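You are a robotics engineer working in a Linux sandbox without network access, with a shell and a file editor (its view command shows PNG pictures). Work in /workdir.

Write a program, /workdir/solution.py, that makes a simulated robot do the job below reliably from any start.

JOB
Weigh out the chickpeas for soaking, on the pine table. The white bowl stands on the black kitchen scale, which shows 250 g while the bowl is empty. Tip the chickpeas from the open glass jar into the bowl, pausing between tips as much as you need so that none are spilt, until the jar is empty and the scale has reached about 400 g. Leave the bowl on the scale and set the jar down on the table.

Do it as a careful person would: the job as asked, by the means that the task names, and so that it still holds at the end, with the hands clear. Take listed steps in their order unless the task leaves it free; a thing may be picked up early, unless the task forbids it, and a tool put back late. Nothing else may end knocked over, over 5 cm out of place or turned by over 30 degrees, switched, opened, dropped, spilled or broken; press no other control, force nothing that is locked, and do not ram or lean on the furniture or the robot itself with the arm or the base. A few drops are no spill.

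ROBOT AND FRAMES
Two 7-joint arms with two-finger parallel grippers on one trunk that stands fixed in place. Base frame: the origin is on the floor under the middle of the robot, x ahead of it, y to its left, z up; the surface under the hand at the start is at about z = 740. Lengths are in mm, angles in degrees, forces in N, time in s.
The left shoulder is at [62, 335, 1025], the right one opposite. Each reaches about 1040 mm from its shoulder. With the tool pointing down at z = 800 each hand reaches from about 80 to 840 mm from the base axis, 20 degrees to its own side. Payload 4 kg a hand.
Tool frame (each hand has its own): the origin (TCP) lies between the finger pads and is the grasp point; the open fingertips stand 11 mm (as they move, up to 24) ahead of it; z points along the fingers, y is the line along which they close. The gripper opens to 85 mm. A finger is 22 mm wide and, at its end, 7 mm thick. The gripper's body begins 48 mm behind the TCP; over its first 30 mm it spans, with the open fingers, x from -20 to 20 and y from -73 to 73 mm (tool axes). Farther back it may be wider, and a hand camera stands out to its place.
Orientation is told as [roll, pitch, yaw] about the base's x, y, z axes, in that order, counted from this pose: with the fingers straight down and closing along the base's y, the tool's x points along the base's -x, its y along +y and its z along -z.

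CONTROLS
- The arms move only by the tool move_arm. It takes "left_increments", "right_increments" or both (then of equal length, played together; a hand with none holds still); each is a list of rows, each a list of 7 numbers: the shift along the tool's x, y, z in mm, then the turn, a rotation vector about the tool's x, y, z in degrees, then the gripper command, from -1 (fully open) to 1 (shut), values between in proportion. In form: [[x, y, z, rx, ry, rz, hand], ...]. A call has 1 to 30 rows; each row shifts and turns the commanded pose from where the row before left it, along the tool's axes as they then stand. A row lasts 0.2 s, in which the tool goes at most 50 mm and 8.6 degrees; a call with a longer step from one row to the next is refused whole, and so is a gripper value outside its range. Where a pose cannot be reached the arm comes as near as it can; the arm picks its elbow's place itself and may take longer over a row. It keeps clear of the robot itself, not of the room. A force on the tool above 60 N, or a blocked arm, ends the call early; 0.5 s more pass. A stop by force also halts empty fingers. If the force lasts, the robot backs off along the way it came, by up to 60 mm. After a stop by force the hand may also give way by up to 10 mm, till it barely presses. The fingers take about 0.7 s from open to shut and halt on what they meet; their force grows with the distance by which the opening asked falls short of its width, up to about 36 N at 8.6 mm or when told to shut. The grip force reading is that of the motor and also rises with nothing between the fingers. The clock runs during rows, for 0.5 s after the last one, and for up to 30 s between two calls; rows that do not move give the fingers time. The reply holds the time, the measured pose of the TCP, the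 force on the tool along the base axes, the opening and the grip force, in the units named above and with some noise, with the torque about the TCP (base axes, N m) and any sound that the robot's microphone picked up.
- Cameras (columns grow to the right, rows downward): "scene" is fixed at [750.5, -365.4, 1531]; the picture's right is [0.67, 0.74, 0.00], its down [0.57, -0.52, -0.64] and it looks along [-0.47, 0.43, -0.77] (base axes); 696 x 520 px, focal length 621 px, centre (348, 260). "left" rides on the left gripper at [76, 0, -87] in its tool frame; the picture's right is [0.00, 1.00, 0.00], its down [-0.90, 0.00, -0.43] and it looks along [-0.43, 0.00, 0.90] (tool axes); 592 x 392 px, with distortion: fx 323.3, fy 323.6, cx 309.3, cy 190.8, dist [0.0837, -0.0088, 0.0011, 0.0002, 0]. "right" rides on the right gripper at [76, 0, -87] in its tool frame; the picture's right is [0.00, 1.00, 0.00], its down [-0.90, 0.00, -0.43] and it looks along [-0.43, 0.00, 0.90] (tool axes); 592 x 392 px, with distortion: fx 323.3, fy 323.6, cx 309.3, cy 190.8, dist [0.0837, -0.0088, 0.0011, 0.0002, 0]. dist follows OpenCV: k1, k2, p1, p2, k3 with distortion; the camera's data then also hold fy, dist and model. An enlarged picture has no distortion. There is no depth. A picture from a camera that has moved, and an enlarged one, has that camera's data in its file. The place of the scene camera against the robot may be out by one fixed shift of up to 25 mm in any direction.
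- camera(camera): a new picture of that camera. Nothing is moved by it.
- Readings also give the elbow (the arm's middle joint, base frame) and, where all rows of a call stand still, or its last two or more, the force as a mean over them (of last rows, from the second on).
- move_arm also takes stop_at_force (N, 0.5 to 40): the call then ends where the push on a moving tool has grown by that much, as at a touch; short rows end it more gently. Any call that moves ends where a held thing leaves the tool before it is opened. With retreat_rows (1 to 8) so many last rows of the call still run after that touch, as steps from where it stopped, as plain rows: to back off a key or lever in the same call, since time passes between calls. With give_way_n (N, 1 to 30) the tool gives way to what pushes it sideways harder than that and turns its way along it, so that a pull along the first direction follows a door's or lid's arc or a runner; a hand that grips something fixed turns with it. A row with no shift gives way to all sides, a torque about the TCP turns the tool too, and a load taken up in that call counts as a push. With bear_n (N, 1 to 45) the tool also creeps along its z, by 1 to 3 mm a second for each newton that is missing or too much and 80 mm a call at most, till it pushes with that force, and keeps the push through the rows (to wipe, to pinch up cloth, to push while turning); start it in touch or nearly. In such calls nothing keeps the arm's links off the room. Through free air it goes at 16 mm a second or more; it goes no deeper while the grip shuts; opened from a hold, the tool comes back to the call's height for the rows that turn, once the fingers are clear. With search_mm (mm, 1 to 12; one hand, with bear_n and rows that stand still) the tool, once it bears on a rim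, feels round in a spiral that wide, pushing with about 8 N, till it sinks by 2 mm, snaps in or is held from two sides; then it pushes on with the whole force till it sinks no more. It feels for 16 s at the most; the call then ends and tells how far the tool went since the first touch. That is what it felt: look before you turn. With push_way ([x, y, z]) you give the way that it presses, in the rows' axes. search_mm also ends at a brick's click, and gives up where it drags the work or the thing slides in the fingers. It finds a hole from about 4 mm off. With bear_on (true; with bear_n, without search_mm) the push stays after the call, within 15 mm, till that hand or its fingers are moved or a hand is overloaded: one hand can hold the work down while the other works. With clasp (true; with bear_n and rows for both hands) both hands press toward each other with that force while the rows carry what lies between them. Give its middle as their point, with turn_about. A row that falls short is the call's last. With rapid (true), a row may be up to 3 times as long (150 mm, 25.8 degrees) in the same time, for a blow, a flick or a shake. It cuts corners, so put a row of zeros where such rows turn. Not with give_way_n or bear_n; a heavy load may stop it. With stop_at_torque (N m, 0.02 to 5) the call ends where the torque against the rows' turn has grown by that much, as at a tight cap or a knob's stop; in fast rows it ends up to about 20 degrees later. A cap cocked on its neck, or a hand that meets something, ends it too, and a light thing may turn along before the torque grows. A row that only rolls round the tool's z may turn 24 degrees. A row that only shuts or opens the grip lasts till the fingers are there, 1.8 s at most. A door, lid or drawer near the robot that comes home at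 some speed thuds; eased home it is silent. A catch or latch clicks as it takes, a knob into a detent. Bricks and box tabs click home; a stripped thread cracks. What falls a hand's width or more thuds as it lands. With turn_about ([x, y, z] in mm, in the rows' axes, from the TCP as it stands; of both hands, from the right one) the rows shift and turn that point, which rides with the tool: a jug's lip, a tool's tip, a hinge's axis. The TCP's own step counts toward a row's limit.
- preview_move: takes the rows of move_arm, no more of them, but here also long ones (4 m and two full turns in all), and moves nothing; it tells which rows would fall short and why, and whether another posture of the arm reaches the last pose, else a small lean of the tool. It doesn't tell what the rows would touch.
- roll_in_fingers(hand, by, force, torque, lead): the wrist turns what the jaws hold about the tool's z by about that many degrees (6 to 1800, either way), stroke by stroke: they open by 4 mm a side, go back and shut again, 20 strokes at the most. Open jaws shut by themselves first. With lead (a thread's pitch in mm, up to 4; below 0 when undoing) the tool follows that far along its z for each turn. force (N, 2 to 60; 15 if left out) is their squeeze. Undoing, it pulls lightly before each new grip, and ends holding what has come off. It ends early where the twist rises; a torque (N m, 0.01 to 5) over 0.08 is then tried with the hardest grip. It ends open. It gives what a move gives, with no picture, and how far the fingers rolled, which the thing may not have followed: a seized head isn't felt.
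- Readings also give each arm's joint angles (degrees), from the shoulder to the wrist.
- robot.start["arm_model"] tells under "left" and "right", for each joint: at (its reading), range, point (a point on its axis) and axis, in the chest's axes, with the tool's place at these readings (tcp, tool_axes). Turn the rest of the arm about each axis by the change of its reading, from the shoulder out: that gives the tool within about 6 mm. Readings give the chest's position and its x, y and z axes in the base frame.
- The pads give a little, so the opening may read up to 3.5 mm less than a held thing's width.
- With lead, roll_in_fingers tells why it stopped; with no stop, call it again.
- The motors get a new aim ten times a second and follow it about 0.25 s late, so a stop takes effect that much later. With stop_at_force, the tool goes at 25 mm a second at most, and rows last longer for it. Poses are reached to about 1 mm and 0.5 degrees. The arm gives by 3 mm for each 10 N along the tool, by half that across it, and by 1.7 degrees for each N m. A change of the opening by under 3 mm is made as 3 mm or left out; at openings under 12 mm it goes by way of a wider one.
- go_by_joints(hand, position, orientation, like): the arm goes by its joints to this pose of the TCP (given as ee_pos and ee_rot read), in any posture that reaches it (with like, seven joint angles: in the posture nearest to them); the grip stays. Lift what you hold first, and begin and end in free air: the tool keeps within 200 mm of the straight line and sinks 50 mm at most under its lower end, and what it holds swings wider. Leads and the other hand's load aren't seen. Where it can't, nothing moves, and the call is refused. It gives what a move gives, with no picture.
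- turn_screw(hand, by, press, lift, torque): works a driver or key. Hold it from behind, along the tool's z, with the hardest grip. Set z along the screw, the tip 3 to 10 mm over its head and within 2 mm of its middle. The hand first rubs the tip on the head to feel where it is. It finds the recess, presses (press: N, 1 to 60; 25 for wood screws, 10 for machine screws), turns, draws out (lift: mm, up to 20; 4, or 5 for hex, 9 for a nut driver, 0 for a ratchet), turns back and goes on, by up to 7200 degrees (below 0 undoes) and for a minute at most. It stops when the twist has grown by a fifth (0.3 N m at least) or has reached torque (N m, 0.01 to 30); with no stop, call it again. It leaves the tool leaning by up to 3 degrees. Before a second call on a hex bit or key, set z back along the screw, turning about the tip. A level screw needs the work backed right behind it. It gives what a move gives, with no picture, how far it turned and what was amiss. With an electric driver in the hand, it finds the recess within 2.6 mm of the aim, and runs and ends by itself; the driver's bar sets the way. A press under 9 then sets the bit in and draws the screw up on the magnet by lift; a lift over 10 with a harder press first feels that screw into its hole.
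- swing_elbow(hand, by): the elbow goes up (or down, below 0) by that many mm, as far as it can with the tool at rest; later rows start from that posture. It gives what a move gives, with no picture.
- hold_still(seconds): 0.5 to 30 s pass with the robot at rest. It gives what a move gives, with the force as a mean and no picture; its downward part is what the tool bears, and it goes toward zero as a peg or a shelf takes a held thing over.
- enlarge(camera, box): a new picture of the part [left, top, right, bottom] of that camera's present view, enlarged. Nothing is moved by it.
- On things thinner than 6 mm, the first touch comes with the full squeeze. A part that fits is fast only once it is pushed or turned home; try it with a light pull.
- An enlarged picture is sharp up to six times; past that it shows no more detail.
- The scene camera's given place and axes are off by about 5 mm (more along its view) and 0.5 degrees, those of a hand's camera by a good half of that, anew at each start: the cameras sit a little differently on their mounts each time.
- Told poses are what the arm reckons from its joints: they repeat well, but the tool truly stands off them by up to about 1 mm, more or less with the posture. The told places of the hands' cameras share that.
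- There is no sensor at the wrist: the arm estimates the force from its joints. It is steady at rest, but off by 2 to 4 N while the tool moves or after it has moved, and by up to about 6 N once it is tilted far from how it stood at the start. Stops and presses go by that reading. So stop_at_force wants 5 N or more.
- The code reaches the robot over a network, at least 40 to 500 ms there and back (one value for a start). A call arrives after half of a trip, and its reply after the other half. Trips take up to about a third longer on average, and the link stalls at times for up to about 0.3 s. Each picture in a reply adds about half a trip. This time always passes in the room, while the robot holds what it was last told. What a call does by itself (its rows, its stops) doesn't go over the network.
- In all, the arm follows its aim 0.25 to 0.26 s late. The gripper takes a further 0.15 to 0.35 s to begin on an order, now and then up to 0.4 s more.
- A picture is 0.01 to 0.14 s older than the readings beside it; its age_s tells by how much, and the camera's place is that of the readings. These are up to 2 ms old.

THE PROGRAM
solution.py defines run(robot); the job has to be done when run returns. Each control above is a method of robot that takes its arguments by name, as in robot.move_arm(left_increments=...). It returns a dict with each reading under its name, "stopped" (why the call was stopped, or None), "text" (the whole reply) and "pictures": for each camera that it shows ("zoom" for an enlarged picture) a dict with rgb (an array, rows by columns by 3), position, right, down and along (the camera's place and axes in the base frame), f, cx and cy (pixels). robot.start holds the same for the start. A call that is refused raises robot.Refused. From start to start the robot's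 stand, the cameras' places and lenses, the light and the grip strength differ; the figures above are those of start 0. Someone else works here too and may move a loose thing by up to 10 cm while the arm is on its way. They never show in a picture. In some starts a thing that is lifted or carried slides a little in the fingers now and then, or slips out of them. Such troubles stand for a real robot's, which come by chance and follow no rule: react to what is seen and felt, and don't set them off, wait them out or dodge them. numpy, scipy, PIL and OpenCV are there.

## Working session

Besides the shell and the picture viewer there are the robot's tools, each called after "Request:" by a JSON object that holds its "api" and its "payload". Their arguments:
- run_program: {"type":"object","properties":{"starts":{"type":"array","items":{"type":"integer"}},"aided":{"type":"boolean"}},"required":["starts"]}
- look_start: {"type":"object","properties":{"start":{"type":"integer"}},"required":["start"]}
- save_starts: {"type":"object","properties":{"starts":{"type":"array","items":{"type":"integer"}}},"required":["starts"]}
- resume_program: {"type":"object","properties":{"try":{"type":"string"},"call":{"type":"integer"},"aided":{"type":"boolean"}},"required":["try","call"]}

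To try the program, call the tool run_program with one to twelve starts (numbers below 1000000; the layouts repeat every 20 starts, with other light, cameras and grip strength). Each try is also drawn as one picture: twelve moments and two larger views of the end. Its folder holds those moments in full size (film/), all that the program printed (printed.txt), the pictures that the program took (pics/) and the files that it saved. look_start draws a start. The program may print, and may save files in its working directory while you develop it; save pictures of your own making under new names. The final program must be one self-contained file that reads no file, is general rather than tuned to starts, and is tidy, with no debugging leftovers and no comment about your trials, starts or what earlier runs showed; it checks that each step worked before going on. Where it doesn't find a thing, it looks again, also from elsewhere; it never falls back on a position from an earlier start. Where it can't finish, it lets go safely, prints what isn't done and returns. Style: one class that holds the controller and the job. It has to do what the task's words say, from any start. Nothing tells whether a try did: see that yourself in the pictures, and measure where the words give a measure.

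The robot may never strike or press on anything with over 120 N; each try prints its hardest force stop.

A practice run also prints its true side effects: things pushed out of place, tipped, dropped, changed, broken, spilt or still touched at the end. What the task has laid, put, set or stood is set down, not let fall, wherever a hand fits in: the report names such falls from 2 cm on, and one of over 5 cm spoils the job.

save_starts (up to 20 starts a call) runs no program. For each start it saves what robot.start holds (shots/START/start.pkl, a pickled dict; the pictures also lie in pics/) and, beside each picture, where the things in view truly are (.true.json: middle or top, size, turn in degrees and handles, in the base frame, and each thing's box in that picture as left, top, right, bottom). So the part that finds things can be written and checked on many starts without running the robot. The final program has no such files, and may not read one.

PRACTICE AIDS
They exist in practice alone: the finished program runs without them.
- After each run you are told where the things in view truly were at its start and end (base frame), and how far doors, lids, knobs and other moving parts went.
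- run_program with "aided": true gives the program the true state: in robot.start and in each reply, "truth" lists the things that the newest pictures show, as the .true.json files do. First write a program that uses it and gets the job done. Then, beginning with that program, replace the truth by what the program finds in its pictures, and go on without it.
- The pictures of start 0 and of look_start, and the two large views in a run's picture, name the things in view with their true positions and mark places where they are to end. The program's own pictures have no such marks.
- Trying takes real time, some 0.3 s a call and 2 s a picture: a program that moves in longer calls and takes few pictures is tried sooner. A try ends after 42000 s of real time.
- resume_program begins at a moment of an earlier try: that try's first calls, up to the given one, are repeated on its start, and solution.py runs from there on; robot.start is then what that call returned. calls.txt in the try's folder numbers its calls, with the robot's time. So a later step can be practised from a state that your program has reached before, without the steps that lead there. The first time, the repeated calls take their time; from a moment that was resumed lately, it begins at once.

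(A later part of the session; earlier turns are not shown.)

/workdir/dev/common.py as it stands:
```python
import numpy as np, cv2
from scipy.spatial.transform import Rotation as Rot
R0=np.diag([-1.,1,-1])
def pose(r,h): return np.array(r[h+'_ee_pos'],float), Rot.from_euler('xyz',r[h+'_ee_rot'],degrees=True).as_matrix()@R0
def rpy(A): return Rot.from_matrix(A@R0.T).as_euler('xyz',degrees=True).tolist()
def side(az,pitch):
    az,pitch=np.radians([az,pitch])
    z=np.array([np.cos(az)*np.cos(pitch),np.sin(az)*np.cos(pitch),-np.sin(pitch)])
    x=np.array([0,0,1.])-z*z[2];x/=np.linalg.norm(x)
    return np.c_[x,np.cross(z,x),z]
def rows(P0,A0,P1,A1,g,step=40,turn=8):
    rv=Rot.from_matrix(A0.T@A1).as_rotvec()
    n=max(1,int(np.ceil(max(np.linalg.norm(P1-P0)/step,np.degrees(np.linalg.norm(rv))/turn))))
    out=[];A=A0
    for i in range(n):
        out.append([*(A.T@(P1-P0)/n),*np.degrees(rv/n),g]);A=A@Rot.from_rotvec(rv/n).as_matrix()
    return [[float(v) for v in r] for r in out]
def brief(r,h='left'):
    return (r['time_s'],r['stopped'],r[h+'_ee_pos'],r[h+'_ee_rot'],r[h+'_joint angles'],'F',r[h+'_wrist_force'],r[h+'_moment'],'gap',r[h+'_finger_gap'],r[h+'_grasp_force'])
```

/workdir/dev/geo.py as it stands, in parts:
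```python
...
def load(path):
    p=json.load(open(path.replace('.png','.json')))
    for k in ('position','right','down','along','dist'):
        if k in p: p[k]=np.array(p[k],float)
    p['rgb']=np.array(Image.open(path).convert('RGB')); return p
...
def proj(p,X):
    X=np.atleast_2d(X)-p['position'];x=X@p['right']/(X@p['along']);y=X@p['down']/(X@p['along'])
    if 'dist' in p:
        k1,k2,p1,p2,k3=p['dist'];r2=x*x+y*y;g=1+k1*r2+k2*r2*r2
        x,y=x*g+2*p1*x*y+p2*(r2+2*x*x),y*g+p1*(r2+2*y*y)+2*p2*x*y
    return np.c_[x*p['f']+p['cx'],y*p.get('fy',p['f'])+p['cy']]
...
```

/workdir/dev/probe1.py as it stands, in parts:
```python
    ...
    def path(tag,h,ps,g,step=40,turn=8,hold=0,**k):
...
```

View /tmp/a.png

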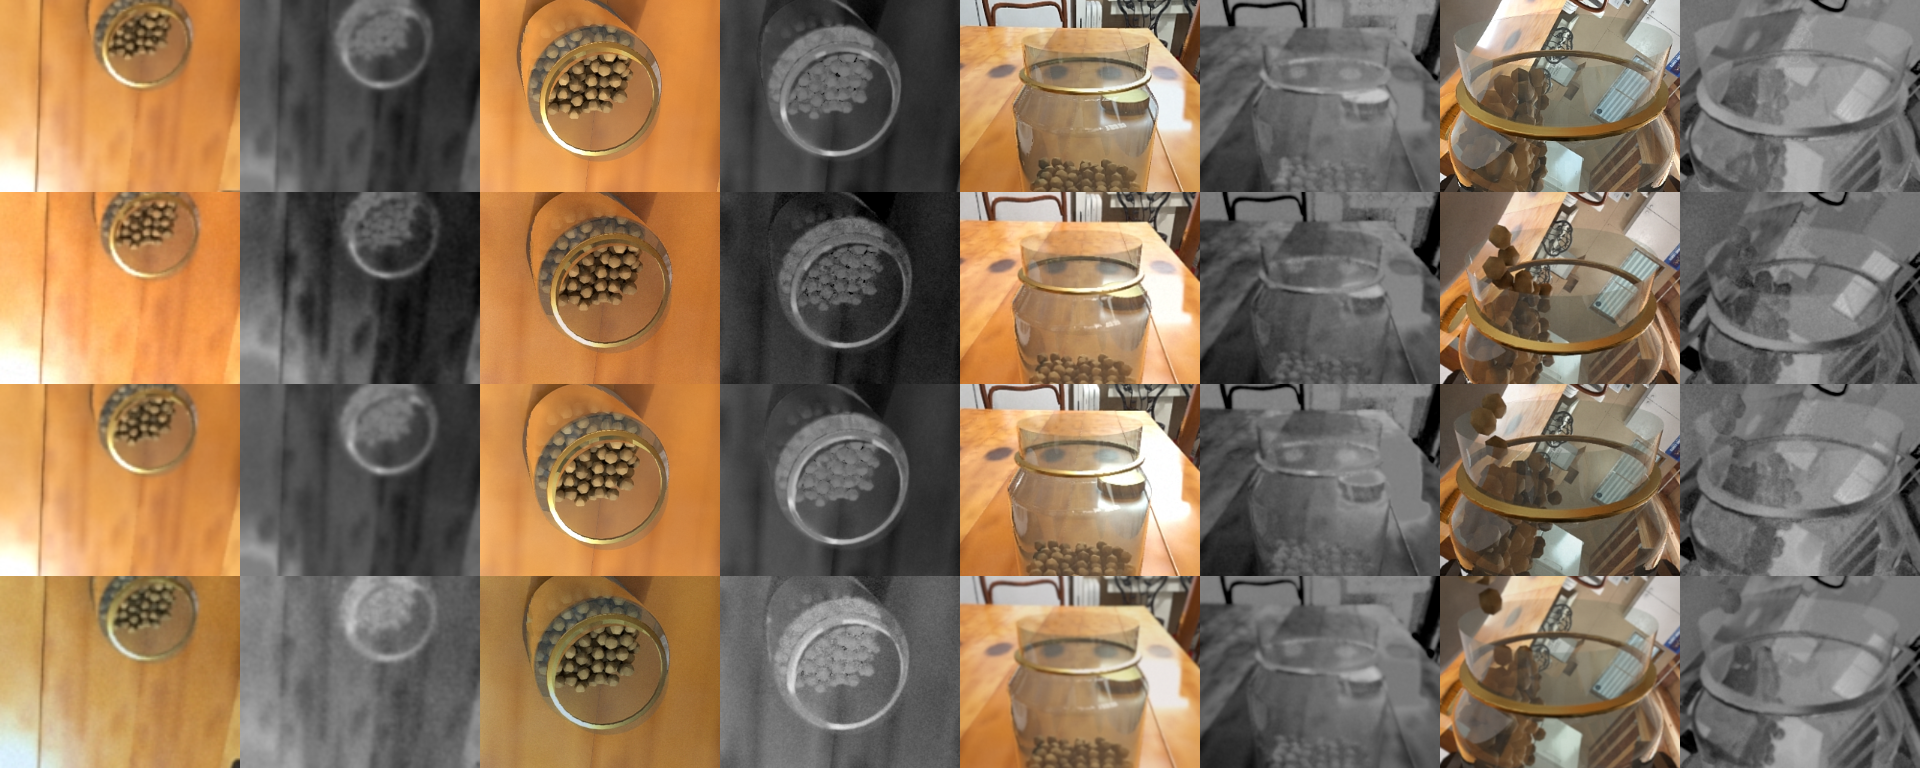

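```bash
cd /workdir; python3 - <<'EOF'
import pickle,cv2,numpy as np,sys
sys.path.insert(0,'dev')
from geo import *
from common import *
rows=[]
for s in (2,7):
    L=dict(pickle.load(open(f'runs/005_start{s}/log.pkl','rb')))
    r=L['pre'];p=r['pictures']['left'];P,A=pose(r,'left')
    k=4;im=cv2.resize(p['rgb'],None,fx=k,fy=k,interpolation=cv2.INTER_CUBIC)
    print(A.T@(p['position']-P),A.T@p['along'],A.T@p['right'])
    for sg in (-1,1):
        pts=np.array([[11,49.6,-26],[11,49.6,11],[11,42.6,11],[-11,42.6,11],[-11,42.6,-26],[11,42.6,-26],[11,42.6,11]])*[1,sg,1]
        uv=(proj(p,P+pts@A.T)+0.5)*k-0.5
        cv2.polylines(im,[uv.astype(np.int32)],False,(0,255,0),1)
    rows.append(np.hstack([im[220*k:370*k,100*k:220*k],im[220*k:370*k,405*k:525*k]]))
cv2.imwrite('/tmp/a.png',np.hstack(rows)[...,::-1])
EOF
```

```text
[ 77.32884252  -0.91282273 -87.108248  ] [-4.31337565e-01 -3.65055059e-04  9.02211678e-01] [4.54638226e-04 1.00000256e+00 5.64832569e-04]
[ 77.30680335  -1.03597481 -87.51905457] [-4.30239879e-01 -8.31490522e-04  9.02795306e-01] [-2.59873704e-04  1.00000365e+00  6.87980459e-04]
```

View /tmp/a.png

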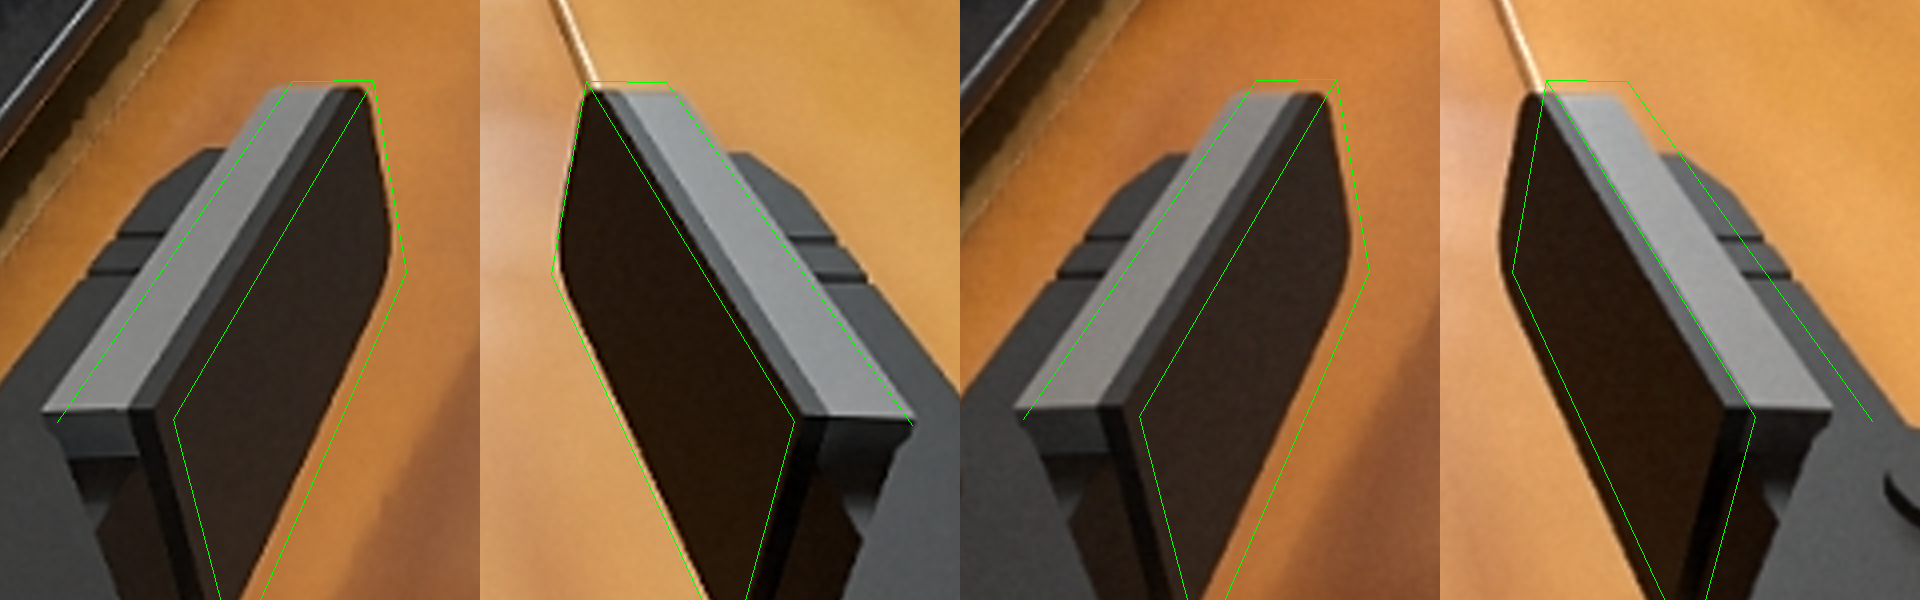

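```bash
cd /workdir; cat > dev/vis.py <<'EOF'
import numpy as np, cv2
from scipy.spatial.transform import Rotation
UP=np.array([0.,0,1])
def project(view, points):
    rel = np.asarray(points, float) - view["position"]
    depth = np.maximum(rel @ view["along"], 1.0)
    x, y = rel @ view["right"] / depth, rel @ view["down"] / depth
    if "dist" in view:
        k1, k2, p1, p2, _ = view["dist"]
        r2 = np.minimum(x * x + y * y, 3.0)
        gain = 1 + k1 * r2 + k2 * r2 * r2
        x, y = (x * gain + 2 * p1 * x * y + p2 * (r2 + 2 * x * x),
                y * gain + p1 * (r2 + 2 * y * y) + 2 * p2 * x * y)
    return np.stack([x * view["f"] + view["cx"]-OFF, y * view.get("fy", view["f"]) + view["cy"]-OFF], -1)
OFF=0.5
def sample(image, pixels):
    from scipy.ndimage import map_coordinates
    return map_coordinates(image,[pixels[...,1],pixels[...,0]],order=1,cval=np.nan)
def best_fit(score, centre, span, step, rounds=4):
    centre,span,step=(np.array(v,float) for v in (centre,span,step))
    step=step*np.ones_like(centre)
    for _ in range(rounds):
        axes=[d*np.arange(-round(s/d),round(s/d)+1) for s,d in zip(span,step)]
        grid=centre+np.stack(np.meshgrid(*axes,indexing='ij'),-1).reshape(-1,len(centre))
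        values=score(grid)
        centre=grid[values.argmax()]
        span,step=np.minimum(span,1.5*step),step/2
    return centre,values.max()
def smooth(view,s=0.7): return np.moveaxis(cv2.GaussianBlur(view['rgb'].astype(np.float32),(0,0),s),2,0)
def yellowness(view):
    r,g,b=smooth(view); return (g-0.62*r-0.38*b)/(r+g+30)
def circle(radius,n=48):
    a=np.linspace(0,2*np.pi,n,endpoint=False); return radius*np.stack([np.cos(a),np.sin(a),0*a],-1)
def outline(view,points):
    """pixels and outward normals (px per mm) of closed curves"""
    uv=project(view,points)
    t=np.roll(uv,-1,-2)-np.roll(uv,1,-2); n=np.stack([-t[...,1],t[...,0]],-1); n/=np.linalg.norm(n,axis=-1,keepdims=True)+1e-9
    scale=view['f']/np.maximum((points-view['position'])@view['along'],1)
    return uv,n,scale[...,None]
def ring_score(view,F,pts,w,soft,cap=0.03):
    uv,n,k=outline(view,pts)
    inner=np.maximum(w*k-soft,0)*n; outer=(w*k+soft)*n
    a=sample(F,uv+inner)-sample(F,uv+outer); b=sample(F,uv-inner)-sample(F,uv-outer)
    return np.nan_to_num(np.tanh(a/cap)+np.tanh(b/cap)).mean(-1)/2
# finger edges: (start, end, a point on the finger's side of the edge), for the finger at +y, y counted from the pad's face
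EDGES=[((11,1,11),(11,6.5,11),(11,4,0),5),((9,0,11),(-6,0,11),(0,0,0),10),((-11,0,4),(-11,0,-20),(0,0,-8),14),((11,8,9),(11,8,3),(11,0,6),4)]
def finger_fit(view,P,A,gap,EDGES=EDGES):
    pts=[];nor=[]
    for sg in (-1,1):
        for a,b,c,m in EDGES:
            a,b,c=(P+A@((np.array(v,float)+[0,gap/2,0])*[1,sg,1]) for v in (a,b,c))
            ua,ub,uc=project(view,np.array([a,b,c])); n=np.array([ua[1]-ub[1],ub[0]-ua[0]]); n*=np.sign(n@(ua-uc))/np.linalg.norm(n)
            pts+=list(np.linspace(a,b,m)); nor+=[n]*m
    pts,nor=np.array(pts),np.array(nor)
    r,g,b=smooth(view); F=np.sqrt(r)
    def score(T,soft):
        uv=project(view,pts-(T@A.T)[:,None])
        return np.nan_to_num(np.tanh((sample(F,uv+soft*nor)-sample(F,uv-soft*nor))/6)).mean(-1)
    t,_=best_fit(lambda T:score(T,2.5),[0,0,0],[8,8,8],1,1)
    return best_fit(lambda T:score(T,1.2),t,[2,2,2],0.5,3)
EOF
cat > dev/t1.py <<'EOF'
import pickle,sys,time
sys.path.insert(0,'dev')
from vis import *
from common import pose
np.set_printoptions(precision=2,suppress=True,linewidth=170)
LOG={s:dict(pickle.load(open(f'runs/005_start{s}/log.pkl','rb'))) for s in range(1,13)}
def truth(r,n): return np.array([t for t in r['truth'] if t['name']==n][0]['centre'])
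if __name__=='__main__':
  all=[]
  for s,L in LOG.items():
    out=[]
    for tag,h in (('start','left'),('high','left'),('mid','left'),('pre','left'),('start','right'),('hover','right')):
        r=L[tag];t,v=finger_fit(r['pictures'][h],*pose(r,h),r[h+'_finger_gap']);out.append(f'{t}{v:.2f}')
        if tag=='pre':all.append(t)
    print(s,*out)
  print(np.mean(all,0),np.std(all,0))
EOF
time python3 dev/t1.py
```

```text
1 [ 1.25 -2.62  0.75]0.49 [ 4.62 -4.12 -3.  ]0.37 [ 1.12 -2.62  1.12]0.53 [ 1.12 -2.38  0.75]0.52 [-5.38  1.12  7.75]0.43 [-5.62  1.5   7.62]0.48
2 [-1.5   0.38  1.38]0.54 [ 5.62 -3.5  -7.  ]0.39 [-1.88  0.38  1.25]0.52 [-2.    0.25  1.  ]0.54 [-2.12  4.25 -0.75]0.34 [-2.    4.38 -0.5 ]0.45
3 [ 1.25  1.62 -1.38]0.47 [ 8.   -1.25 -7.12]0.35 [ 1.25  1.75 -0.75]0.45 [ 1.38  1.62 -1.12]0.47 [-1.75  1.5  -2.5 ]0.55 [-1.5   1.75 -2.62]0.48
4 [ 3.25  0.38 -3.25]0.49 [ 9.   -2.25 -9.5 ]0.35 [ 3.12  0.38 -4.  ]0.51 [ 3.    0.5  -3.88]0.52 [-3.   0.5  0. ]0.43 [-3.25  0.12  0.25]0.47
5 [-2.    0.38 -2.25]0.51 [ 3.75 -2.25 -8.38]0.38 [-2.    0.38 -2.12]0.50 [-2.5  0.5 -2. ]0.52 [ 1.25  1.38 -3.38]0.43 [ 1.12  1.62 -2.88]0.46
6 [ 1.75 -0.12  0.5 ]0.49 [ 7.5  -3.12 -5.75]0.35 [1.88 0.   0.5 ]0.49 [ 1.38 -0.25  0.62]0.50 [-2.88  0.5   5.5 ]0.50 [-3.    0.62  5.88]0.50
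7 [ 0.    1.25 -0.75]0.53 [ 5.88 -1.88 -7.75]0.38 [ 0.12  1.12 -1.12]0.49 [-0.25  1.38 -0.75]0.52 [ 0.38  0.25 -0.75]0.43 [ 0.25  0.25 -0.5 ]0.47
8 [-1.88  0.25  5.  ]0.49 [ 4.25 -2.5  -2.62]0.36 [-2.12  0.    4.75]0.49 [-1.62 -0.12  4.75]0.50 [2.38 1.75 2.62]0.40 [1.62 2.25 2.62]0.44
9 [-1.5   3.88 -0.12]0.45 [  7.62   0.25 -10.12]0.35 [-1.12  4.12 -0.12]0.48 [-1.62  4.25  0.  ]0.51 [-2.62  3.25 -2.12]0.43 [-2.75  3.88 -2.25]0.47
10 [-1.75  1.    2.25]0.49 [ 6.5  -3.38 -6.88]0.37 [-1.62  0.88  2.38]0.51 [-2.12  0.62  2.25]0.50 [-1.38 -0.25  2.38]0.36 [-1.62 -0.5   2.62]0.43
11 [ 1.12  1.5  -2.25]0.43 [ 7.38 -1.25 -8.88]0.32 [ 1.12  1.5  -2.25]0.44 [ 1.    1.62 -2.  ]0.45 [-4.25  1.88 -0.62]0.36 [-5.    2.   -0.62]0.44
12 [-2.38  0.75  0.25]0.50 [ 4.75 -2.5  -7.5 ]0.36 [-2.38  0.5   0.38]0.50 [-2.12  0.75  0.25]0.51 [-1.75  4.38  5.75]0.38 [-1.88  4.38  5.62]0.48
[-0.36  0.73 -0.01] [1.78 1.47 2.13]
real	0m8.399s
user	0m7.208s
sys	0m1.319s
```

```bash
cd /workdir; ls -la . dev runs; cat dev/common.py; cat dev/probe1.py
```

```text
.:
total 32
drwxr-xr-x  7 agent agent 4096 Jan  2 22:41 .
drwxr-xr-x 22 root  root  4096 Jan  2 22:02 ..
drwxr-xr-x  2 agent agent 4096 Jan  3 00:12 dev
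drwxr-xr-x  2 agent agent 4096 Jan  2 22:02 pics
drwxr-xr-x 23 agent agent 4096 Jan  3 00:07 runs
drwxr-xr-x 22 agent agent 4096 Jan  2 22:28 shots
-rw-r--r--  1 agent agent  104 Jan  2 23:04 solution.py
drwxr-xr-x  3 agent agent 4096 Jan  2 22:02 start0

dev:
total 44
drwxr-xr-x 2 agent agent 4096 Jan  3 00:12 .
drwxr-xr-x 7 agent agent 4096 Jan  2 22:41 ..
-rw-r--r-- 1 agent agent 1086 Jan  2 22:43 common.py
-rw-r--r-- 1 agent agent 1315 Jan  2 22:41 geo.py
-rw-r--r-- 1 agent agent 1121 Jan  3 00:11 heap.py
-rw-r--r-- 1 agent agent 1911 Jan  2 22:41 kin.py
-rw-r--r-- 1 agent agent  638 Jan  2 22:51 mont.py
-rw-r--r-- 1 agent agent 5538 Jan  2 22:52 probe1.py
-rw-r--r-- 1 agent agent  713 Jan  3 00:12 t1.py
-rw-r--r-- 1 agent agent 3294 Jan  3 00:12 vis.py

runs:
total 92
drwxr-xr-x 23 agent agent 4096 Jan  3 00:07 .
drwxr-xr-x  7 agent agent 4096 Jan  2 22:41 ..
drwxr-xr-x  4 agent agent 4096 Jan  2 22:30 002_start0
drwxr-xr-x  4 agent agent 4096 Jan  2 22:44 003_start0
drwxr-xr-x  4 agent agent 4096 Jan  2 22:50 004_start0
drwxr-xr-x  4 agent agent 4096 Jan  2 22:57 005_start1
drwxr-xr-x  4 agent agent 4096 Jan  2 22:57 005_start10
drwxr-xr-x  4 agent agent 4096 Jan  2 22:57 005_start11
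drwxr-xr-x  4 agent agent 4096 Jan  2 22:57 005_start12
drwxr-xr-x  4 agent agent 4096 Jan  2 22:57 005_start2
drwxr-xr-x  4 agent agent 4096 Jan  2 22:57 005_start3
drwxr-xr-x  4 agent agent 4096 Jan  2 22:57 005_start4
drwxr-xr-x  4 agent agent 4096 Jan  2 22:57 005_start5
drwxr-xr-x  4 agent agent 4096 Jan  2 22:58 005_start6
drwxr-xr-x  4 agent agent 4096 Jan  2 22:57 005_start7
drwxr-xr-x  4 agent agent 4096 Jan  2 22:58 005_start8
drwxr-xr-x  4 agent agent 4096 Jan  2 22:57 005_start9
drwxr-xr-x  4 agent agent 4096 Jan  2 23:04 006_start10
drwxr-xr-x  4 agent agent 4096 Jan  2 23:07 007_start10
drwxr-xr-x  4 agent agent 4096 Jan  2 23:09 008_start10
drwxr-xr-x  4 agent agent 4096 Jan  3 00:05 009_start10
drwxr-xr-x  4 agent agent 4096 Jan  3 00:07 010_start10
drwxr-xr-x  4 agent agent 4096 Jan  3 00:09 011_start10
import numpy as np, cv2
from scipy.spatial.transform import Rotation as Rot
R0=np.diag([-1.,1,-1])
def pose(r,h): return np.array(r[h+'_ee_pos'],float), Rot.from_euler('xyz',r[h+'_ee_rot'],degrees=True).as_matrix()@R0
def rpy(A): return Rot.from_matrix(A@R0.T).as_euler('xyz',degrees=True).tolist()
def side(az,pitch):
    az,pitch=np.radians([az,pitch])
    z=np.array([np.cos(az)*np.cos(pitch),np.sin(az)*np.cos(pitch),-np.sin(pitch)])
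    x=np.array([0,0,1.])-z*z[2];x/=np.linalg.norm(x)
    return np.c_[x,np.cross(z,x),z]
def rows(P0,A0,P1,A1,g,step=40,turn=8):
    rv=Rot.from_matrix(A0.T@A1).as_rotvec()
    n=max(1,int(np.ceil(max(np.linalg.norm(P1-P0)/step,np.degrees(np.linalg.norm(rv))/turn))))
    out=[];A=A0
    for i in range(n):
        out.append([*(A.T@(P1-P0)/n),*np.degrees(rv/n),g]);A=A@Rot.from_rotvec(rv/n).as_matrix()
    return [[float(v) for v in r] for r in out]
def brief(r,h='left'):
    return (r['time_s'],r['stopped'],r[h+'_ee_pos'],r[h+'_ee_rot'],r[h+'_joint angles'],'F',r[h+'_wrist_force'],r[h+'_moment'],'gap',r[h+'_finger_gap'],r[h+'_grasp_force'])
import numpy as np, cv2
from scipy.spatial.transform import Rotation as Rot
R0=np.diag([-1.,1,-1])
def pose(r,h): return np.array(r[h+'_ee_pos'],float), Rot.from_euler('xyz',r[h+'_ee_rot'],degrees=True).as_matrix()@R0
def rpy(A): return Rot.from_matrix(A@R0.T).as_euler('xyz',degrees=True).tolist()
def side(az,pitch):
    az,pitch=np.radians([az,pitch])
    z=np.array([np.cos(az)*np.cos(pitch),np.sin(az)*np.cos(pitch),-np.sin(pitch)])
    x=np.array([0,0,1.])-z*z[2];x/=np.linalg.norm(x)
    return np.c_[x,np.cross(z,x),z]
def rows(P0,A0,P1,A1,g,step=40,turn=8):
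    rv=Rot.from_matrix(A0.T@A1).as_rotvec()
    n=max(1,int(np.ceil(max(np.linalg.norm(P1-P0)/step,np.degrees(np.linalg.norm(rv))/turn))))
    out=[];A=A0
    for i in range(n):
        out.append([*(A.T@(P1-P0)/n),*np.degrees(rv/n),g]);A=A@Rot.from_rotvec(rv/n).as_matrix()
    return [[float(v) for v in r] for r in out]
def brief(r,h='left'):
    return (r['time_s'],r['stopped'],r[h+'_ee_pos'],r[h+'_ee_rot'],r[h+'_joint angles'],'F',r[h+'_wrist_force'],r[h+'_moment'],'gap',r[h+'_finger_gap'],r[h+'_grasp_force'])
import pickle
Z=np.array([0,0,1.])
def rot(v,deg): return Rot.from_rotvec(np.array(v,float)*np.radians(deg)).as_matrix()
def run(robot):
    log=[]
    try: run2(robot,log)
    finally: pickle.dump(log,open('log.pkl','wb'))
def run2(robot,log):
    r=robot.start; log.append(('start',r)); last={}
    def T():
        for t in r['truth']: last[t['name']]=t
        return last
    def note(tag,h='left'):
        t=T();P,A=pose(r,'left');j=t['chickpea jar']
        print(tag,r['time_s'],r['stopped'],P,'gap',r['left_finger_gap'],r['left_grasp_force'],'F',r['left_wrist_force'],'jar',j['centre'],j['tilt'],'inhand',(A.T@(j['centre']-P)).round(0),'bowl',t['bowl']['centre'],[l for l in r['text'].split('\n') if not l.startswith(('left_','right_','chest','time','left joints','right joints'))])
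    def path(tag,h,ps,g,step=40,turn=8,hold=0,**k):
        nonlocal r
        rs=[];c=pose(r,h)
        for P,A in ps:
            rs+=rows(*c,np.array(P,float),A,g,step,turn);c=(np.array(P,float),A)
        rs+=[[0,0,0,0,0,0,g]]*hold
        for i in range(0,len(rs),30):
            r=robot.move_arm(**{h+'_increments':rs[i:i+30]},**k)
            note(tag)
            if r['stopped']: break
    def cam(tag,c,box=None):
        q=robot.camera(camera=c) if box is None else robot.enlarge(camera=c,box=box)
        log.append((tag,dict(r,pictures=q['pictures'],truth=q['truth'])))
        for t in q['truth']: last[t['name']]=t
        return q['pictures'][c if box is None else 'zoom']
    def box(p,X,rad):
        X=np.array(X)-p['position'];d=X@p['along'];u=p['cx']+p['f']*(X@p['right'])/d;v=p['cy']+p['f']*(X@p['down'])/d;s=p['f']*rad/d
        return [int(max(0,u-1.5*s)),int(max(0,v-s)),int(min(592,u+1.5*s)),int(min(392,v+s))]
    jar=lambda:np.array(T()['chickpea jar']['centre'])
    J=jar(); note('start')
    path('hover','right',[([J[0]-50,J[1]-80,1150],R0)],-1,hold=2)
    p=cam('hover','right'); cam('hoverzoom','right',box(p,J+[0,0,30],70))
    b=np.array(T()['kitchen scale tare button']['centre'])+[0,58,0]; cam('disp0','right',box(p,b,45))
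    A=side(0,8); h=np.array([1.,0,0]); J=jar()
    G=np.array([J[0],J[1],740+57.])-4*h
    r=robot.go_by_joints(hand='left',position=(G-130*h+200*Z).tolist(),orientation=rpy(A),like=[72,52,-10,100,-78,-85,28]); note('joints')
    cam('high','left')
    def GG():
        J=jar();return np.array([J[0],J[1],740+57.])-4*h
    path('mid','left',[(GG()-120*h+70*Z,A)],-1,hold=2); cam('mid','left')
    path('pre','left',[(GG()-90*h+10*Z,A)],-1,hold=2); cam('pre','left')
    path('near','left',[(GG()-40*h,A)],-1,step=15,hold=2); cam('near','left')
    G=GG()
    path('in','left',[(G,A)],-1,step=8,hold=2); cam('in','left')
    path('shut','left',[(G,A)],1,hold=4); cam('shut','left')
    J=jar();P,A=pose(r,'left');foot=A.T@(np.array([J[0],J[1],740])-P); ax=A.T@Z
    path('lift','left',[(G+10*Z,A)],1,step=5,hold=2)
    if r['stopped']: return
    B=np.array(T()['bowl']['centre']); B[2]=805
    def pour(th,lip,az=95,spin=12):
        d=np.array([np.cos(np.radians(az)),np.sin(np.radians(az)),0])
        Rk=rot(np.cross(Z,d),th); Aa=Rk@side(az-90+spin,8)
        return lip-Rk@(32*d)-Aa@(foot+128*ax),Aa
    d=np.array([np.cos(np.radians(95)),np.sin(np.radians(95)),0])
    def lip(th):
        return B+d*np.interp(th,[0,50,80,100,140],[-105,-50,-28,-25,-20])+Z*np.interp(th,[0,20,50,70,90,110,140],[75,92,76,48,20,10,10])
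    for ths in ([0],[10,20,30],[40,50,60],[70,80,90],[95,100]):
        path(f'tilt{ths[-1]}','left',[pour(th,lip(th)) for th in ths],1,step=10,turn=3,hold=2)
        if r['stopped']: cam('stopped','left');cam('stopped','right');return
        if ths[-1] in (0,60,100): cam(f'tilt{ths[-1]}','left')
    for th in range(105,151,5):
        path(f'tilt{th}','left',[pour(th,lip(th))],1,step=5,turn=1,hold=3)
        if r['stopped']: cam('stopped','left');cam('stopped','right');return
        if th in (120,150): cam(f'tilt{th}','left')
    for ths in (range(140,99,-10),range(90,49,-10),range(40,-1,-10)):
        path(f'back{ths[-1]}','left',[pour(th,lip(th)) for th in ths],1,step=20,turn=6)
    cam('back','left')
    path('home','left',[(G+20*Z,A)],1,step=20)
    p=cam('endhover','right'); cam('endzoom','right',box(p,jar()+[0,0,0],70)); cam('disp1','right',box(p,b,45))
    path('down','left',[(G-8*Z,A)],1,step=2,stop_at_force=6)
    path('open','left',[pose(r,'left')],-1,hold=4)
    path('out','left',[(pose(r,'left')[0]-90*h,A)],-1,step=10)
    cam('out','left')
```

```bash
cd /workdir; cat dev/vis.py; cat dev/geo.py; cat dev/t1.py; cat dev/heap.py; cat dev/kin.py; cat dev/mont.py
```

```text
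import numpy as np, cv2
from scipy.spatial.transform import Rotation
UP=np.array([0.,0,1])
def project(view, points):
    rel = np.asarray(points, float) - view["position"]
    depth = np.maximum(rel @ view["along"], 1.0)
    x, y = rel @ view["right"] / depth, rel @ view["down"] / depth
    if "dist" in view:
        k1, k2, p1, p2, _ = view["dist"]
        r2 = np.minimum(x * x + y * y, 3.0)
        gain = 1 + k1 * r2 + k2 * r2 * r2
        x, y = (x * gain + 2 * p1 * x * y + p2 * (r2 + 2 * x * x),
                y * gain + p1 * (r2 + 2 * y * y) + 2 * p2 * x * y)
    return np.stack([x * view["f"] + view["cx"]-OFF, y * view.get("fy", view["f"]) + view["cy"]-OFF], -1)
OFF=0.5
def sample(image, pixels):
    from scipy.ndimage import map_coordinates
    return map_coordinates(image,[pixels[...,1],pixels[...,0]],order=1,cval=np.nan)
def best_fit(score, centre, span, step, rounds=4):
    centre,span,step=(np.array(v,float) for v in (centre,span,step))
    step=step*np.ones_like(centre)
    for _ in range(rounds):
        axes=[d*np.arange(-round(s/d),round(s/d)+1) for s,d in zip(span,step)]
        grid=centre+np.stack(np.meshgrid(*axes,indexing='ij'),-1).reshape(-1,len(centre))
        values=score(grid)
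        centre=grid[values.argmax()]
        span,step=np.minimum(span,1.5*step),step/2
    return centre,values.max()
def smooth(view,s=0.7): return np.moveaxis(cv2.GaussianBlur(view['rgb'].astype(np.float32),(0,0),s),2,0)
def yellowness(view):
    r,g,b=smooth(view); return (g-0.62*r-0.38*b)/(r+g+30)
def circle(radius,n=48):
    a=np.linspace(0,2*np.pi,n,endpoint=False); return radius*np.stack([np.cos(a),np.sin(a),0*a],-1)
def outline(view,points):
    """pixels and outward normals (px per mm) of closed curves"""
    uv=project(view,points)
    t=np.roll(uv,-1,-2)-np.roll(uv,1,-2); n=np.stack([-t[...,1],t[...,0]],-1); n/=np.linalg.norm(n,axis=-1,keepdims=True)+1e-9
    scale=view['f']/np.maximum((points-view['position'])@view['along'],1)
    return uv,n,scale[...,None]
def ring_score(view,F,pts,w,soft,cap=0.03):
    uv,n,k=outline(view,pts)
    inner=np.maximum(w*k-soft,0)*n; outer=(w*k+soft)*n
    a=sample(F,uv+inner)-sample(F,uv+outer); b=sample(F,uv-inner)-sample(F,uv-outer)
    return np.nan_to_num(np.tanh(a/cap)+np.tanh(b/cap)).mean(-1)/2
# finger edges: (start, end, a point on the finger's side of the edge), for the finger at +y, y counted from the pad's face
EDGES=[((11,1,11),(11,6.5,11),(11,4,0),5),((9,0,11),(-6,0,11),(0,0,0),10),((-11,0,4),(-11,0,-20),(0,0,-8),14),((11,8,9),(11,8,3),(11,0,6),4)]
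def finger_fit(view,P,A,gap,EDGES=EDGES):
    pts=[];nor=[]
    for sg in (-1,1):
        for a,b,c,m in EDGES:
            a,b,c=(P+A@((np.array(v,float)+[0,gap/2,0])*[1,sg,1]) for v in (a,b,c))
            ua,ub,uc=project(view,np.array([a,b,c])); n=np.array([ua[1]-ub[1],ub[0]-ua[0]]); n*=np.sign(n@(ua-uc))/np.linalg.norm(n)
            pts+=list(np.linspace(a,b,m)); nor+=[n]*m
    pts,nor=np.array(pts),np.array(nor)
    r,g,b=smooth(view); F=np.sqrt(r)
    def score(T,soft):
        uv=project(view,pts-(T@A.T)[:,None])
        return np.nan_to_num(np.tanh((sample(F,uv+soft*nor)-sample(F,uv-soft*nor))/6)).mean(-1)
    t,_=best_fit(lambda T:score(T,2.5),[0,0,0],[8,8,8],1,1)
    return best_fit(lambda T:score(T,1.2),t,[2,2,2],0.5,3)
import numpy as np, pickle, cv2, json
from PIL import Image
def shot(s,c): return pickle.load(open(f'/workdir/shots/{s}/start.pkl','rb'))['pictures'][c]
def load(path):
    p=json.load(open(path.replace('.png','.json')))
    for k in ('position','right','down','along','dist'):
        if k in p: p[k]=np.array(p[k],float)
    p['rgb']=np.array(Image.open(path).convert('RGB')); return p
def ray(p,u,v):
    if 'dist' in p:
        K=np.array([[p['f'],0,p['cx']],[0,p['fy'],p['cy']],[0,0,1]])
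        x,y=cv2.undistortPoints(np.array([[[u,v]]],float),K,np.array(p['dist'],float))[0,0]
    else: x,y=(u-p['cx'])/p['f'],(v-p['cy'])/p['f']
    d=x*p['right']+y*p['down']+p['along'];return d/np.linalg.norm(d)
def onz(p,u,v,z):
    d=ray(p,u,v);return p['position']+d*(z-p['position'][2])/d[2]
def proj(p,X):
    X=np.atleast_2d(X)-p['position'];x=X@p['right']/(X@p['along']);y=X@p['down']/(X@p['along'])
    if 'dist' in p:
        k1,k2,p1,p2,k3=p['dist'];r2=x*x+y*y;g=1+k1*r2+k2*r2*r2
        x,y=x*g+2*p1*x*y+p2*(r2+2*x*x),y*g+p1*(r2+2*y*y)+2*p2*x*y
    return np.c_[x*p['f']+p['cx'],y*p.get('fy',p['f'])+p['cy']]
def tri(obs):
    A=np.zeros((3,3));b=np.zeros(3)
    for o,d in obs:
        M=np.eye(3)-np.outer(d,d);A+=M;b+=M@o
    X=np.linalg.solve(A,b);return X,[np.linalg.norm(np.cross(X-o,d)) for o,d in obs]
import pickle,sys,time
sys.path.insert(0,'dev')
from vis import *
from common import pose
np.set_printoptions(precision=2,suppress=True,linewidth=170)
LOG={s:dict(pickle.load(open(f'runs/005_start{s}/log.pkl','rb'))) for s in range(1,13)}
def truth(r,n): return np.array([t for t in r['truth'] if t['name']==n][0]['centre'])
if __name__=='__main__':
  all=[]
  for s,L in LOG.items():
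    out=[]
    for tag,h in (('start','left'),('high','left'),('mid','left'),('pre','left'),('start','right'),('hover','right')):
        r=L[tag];t,v=finger_fit(r['pictures'][h],*pose(r,h),r[h+'_finger_gap']);out.append(f'{t}{v:.2f}')
        if tag=='pre':all.append(t)
    print(s,*out)
  print(np.mean(all,0),np.std(all,0))
import sys,numpy as np,cv2
sys.path.insert(0,'/workdir/dev')
from geo import *
def heights(p,q,B,step=1.0):
    """plane-sweep height map of the bowl's contents from two pictures"""
    n=int(150/step);g=np.mgrid[-75:75:n*1j,-75:75:n*1j];zs=np.arange(755,830,1.);cost=[]
    for z in zs:
        X=np.c_[B[0]+g[0].ravel(),B[1]+g[1].ravel(),np.full(n*n,z)];ims=[]
        for c in (p,q):
            uv=proj(c,X).astype(np.float32).reshape(n,n,2)
            i=cv2.remap(c['rgb'][...,1].astype(np.float32),uv[...,0],uv[...,1],cv2.INTER_LINEAR);i=cv2.GaussianBlur(i,(0,0),0.8)
            ims.append(i-cv2.GaussianBlur(i,(0,0),5))
        G=lambda a:cv2.GaussianBlur(a,(0,0),4.5/step)
        cost.append(G(ims[0]*ims[1])/np.sqrt(G(ims[0]**2)*G(ims[1]**2)+1e3))
    cost=np.array(cost);H=zs[cost.argmax(0)];ok=(cost.max(0)>0.7)&(np.hypot(*g)<58)
    return H,ok
if __name__=='__main__':
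    H,ok=heights(load('runs/006_start10/pics/069_right.png'),load('runs/006_start10/pics/071_right.png'),[548,150])
    print(np.percentile(H[ok],[50,90,97,99]),ok.sum())
    print(np.where(ok,H-805,-99)[25:130:8,25:130:8].astype(int))
import numpy as np, pickle
from scipy.spatial.transform import Rotation as Rot
from scipy.optimize import least_squares
D=pickle.load(open('/workdir/shots/0/start.pkl','rb'))
CH=np.array(D['chest position'])
def fk(h,q,full=False):
    m=D['arm_model'][h]
    R=np.eye(3);t=np.zeros(3);pts=[]
    for i in range(7):
        p=np.array(m['point'][i]);a=np.array(m['axis'][i]);a=a/np.linalg.norm(a)
        pts.append(R@p+t+CH)
        Ri=Rot.from_rotvec(a*np.radians(q[i]-m['at'][i])).as_matrix()
        t=t+R@(p-Ri@p);R=R@Ri
    P=R@np.array(m['tcp'])+t+CH; A=R@np.array(m['tool_axes']).T
    return (P,A,np.array(pts)) if full else (P,A)
def ik(h,P,A,q0,w=0.01):
    rg=np.array(D['arm_model'][h]['range'])
    def res(q):
        p,a=fk(h,q)
        return np.r_[p-P,300*Rot.from_matrix(a@A.T).as_rotvec(),w*(q-q0)]
    s=least_squares(res,np.clip(q0,rg[:,0]+2,rg[:,1]-2),bounds=(rg[:,0]+1,rg[:,1]-1))
    return s.x,np.linalg.norm(s.fun[:6])
def side(az,pitch,up=True):
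    az,pitch=np.radians([az,pitch])
    z=np.array([np.cos(az)*np.cos(pitch),np.sin(az)*np.cos(pitch),-np.sin(pitch)])
    x=np.array([0,0,1.])-z*z[2];x/=np.linalg.norm(x)
    if not up:x=-x
    return np.c_[x,np.cross(z,x),z]
if __name__=='__main__':
    np.set_printoptions(precision=0,suppress=True,linewidth=150)
    print(fk('right',[157.3,-41.8,102.2,89.5,41.1,82.3,122.1]))
    for s in range(20):
        d=pickle.load(open(f'/workdir/shots/{s}/start.pkl','rb')); print(s,d['right_joint angles'],d['left_joint angles'])
    rng=np.random.default_rng(0)
    for az in (0,25,45):
        print('az',az)
        sols=[]
        for k in range(25):
            q0=rng.uniform(-1,1,7)*[170,120,170,70,170,110,170]+[0,0,0,72,0,0,0]
            q,e=ik('right',np.array([530,-160,805.]),side(az,10),q0)
            if e<1: sols.append((q,fk('right',q,True)[2][3]))
        for q,el in sorted(sols,key=lambda s:s[1][1]): print('  ',q,el)
import sys,cv2,numpy as np,glob,os
def mont(fs,out,cols=4,w=460,crop=None):
    ims=[]
    for f in fs:
        i=cv2.imread(f)
        if crop: i=i[crop[1]:crop[3],crop[0]:crop[2]]
        hh=int(w*i.shape[0]/i.shape[1]) if not ims else ims[0].shape[0]
        i=cv2.resize(i,(w,hh),interpolation=cv2.INTER_AREA); cv2.putText(i,'/'.join(f.split('/')[-3::2])[:-4],(4,16),0,0.5,(255,0,255),1); ims.append(i)
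    while len(ims)%cols: ims.append(ims[0]*0)
    cv2.imwrite(out,np.vstack([np.hstack(ims[i:i+cols]) for i in range(0,len(ims),cols)]))
if __name__=='__main__':
    mont(sys.argv[4:],sys.argv[1],int(sys.argv[2]),int(sys.argv[3]))
```

```bash
cd /workdir; cat > dev/t2.py <<'E'
from t1 import *
L=LOG[1]
print(L['start'].keys())
for t in L['start']['truth']: print(t)
for tag,r in L.items(): print(tag,list(r['pictures'].keys()),r['left_ee_pos'],r['right_ee_pos'])
import cv2
ims=[]
for s in (1,2,3):
  for tag in ('hover','hoverzoom','mid','pre'):
    p=list(LOG[s][tag]['pictures'].values())[0]
    ims.append(cv2.resize(p['rgb'][...,::-1],(480,318)))
cv2.imwrite('/tmp/m.png',np.vstack([np.hstack(ims[i:i+4]) for i in range(0,12,4)]))
E
PYTHONPATH=dev python3 dev/t2.py; nproc; free -g
```

```text
2
               total        used        free      shared  buff/cache   available
Mem:               3           0           3           0           0           3
Swap:              0           0           0Traceback (most recent call last):
  File "/workdir/dev/t2.py", line 1, in <module>
    from t1 import *
  File "/workdir/dev/t1.py", line 3, in <module>
    from vis import *
  File "/workdir/dev/vis.py", line 1, in <module>
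    import numpy as np, cv2
ModuleNotFoundError: No module named 'cv2'
```

View /tmp/m.png

```text
The path /tmp/m.png does not exist. Please provide a valid path.
```

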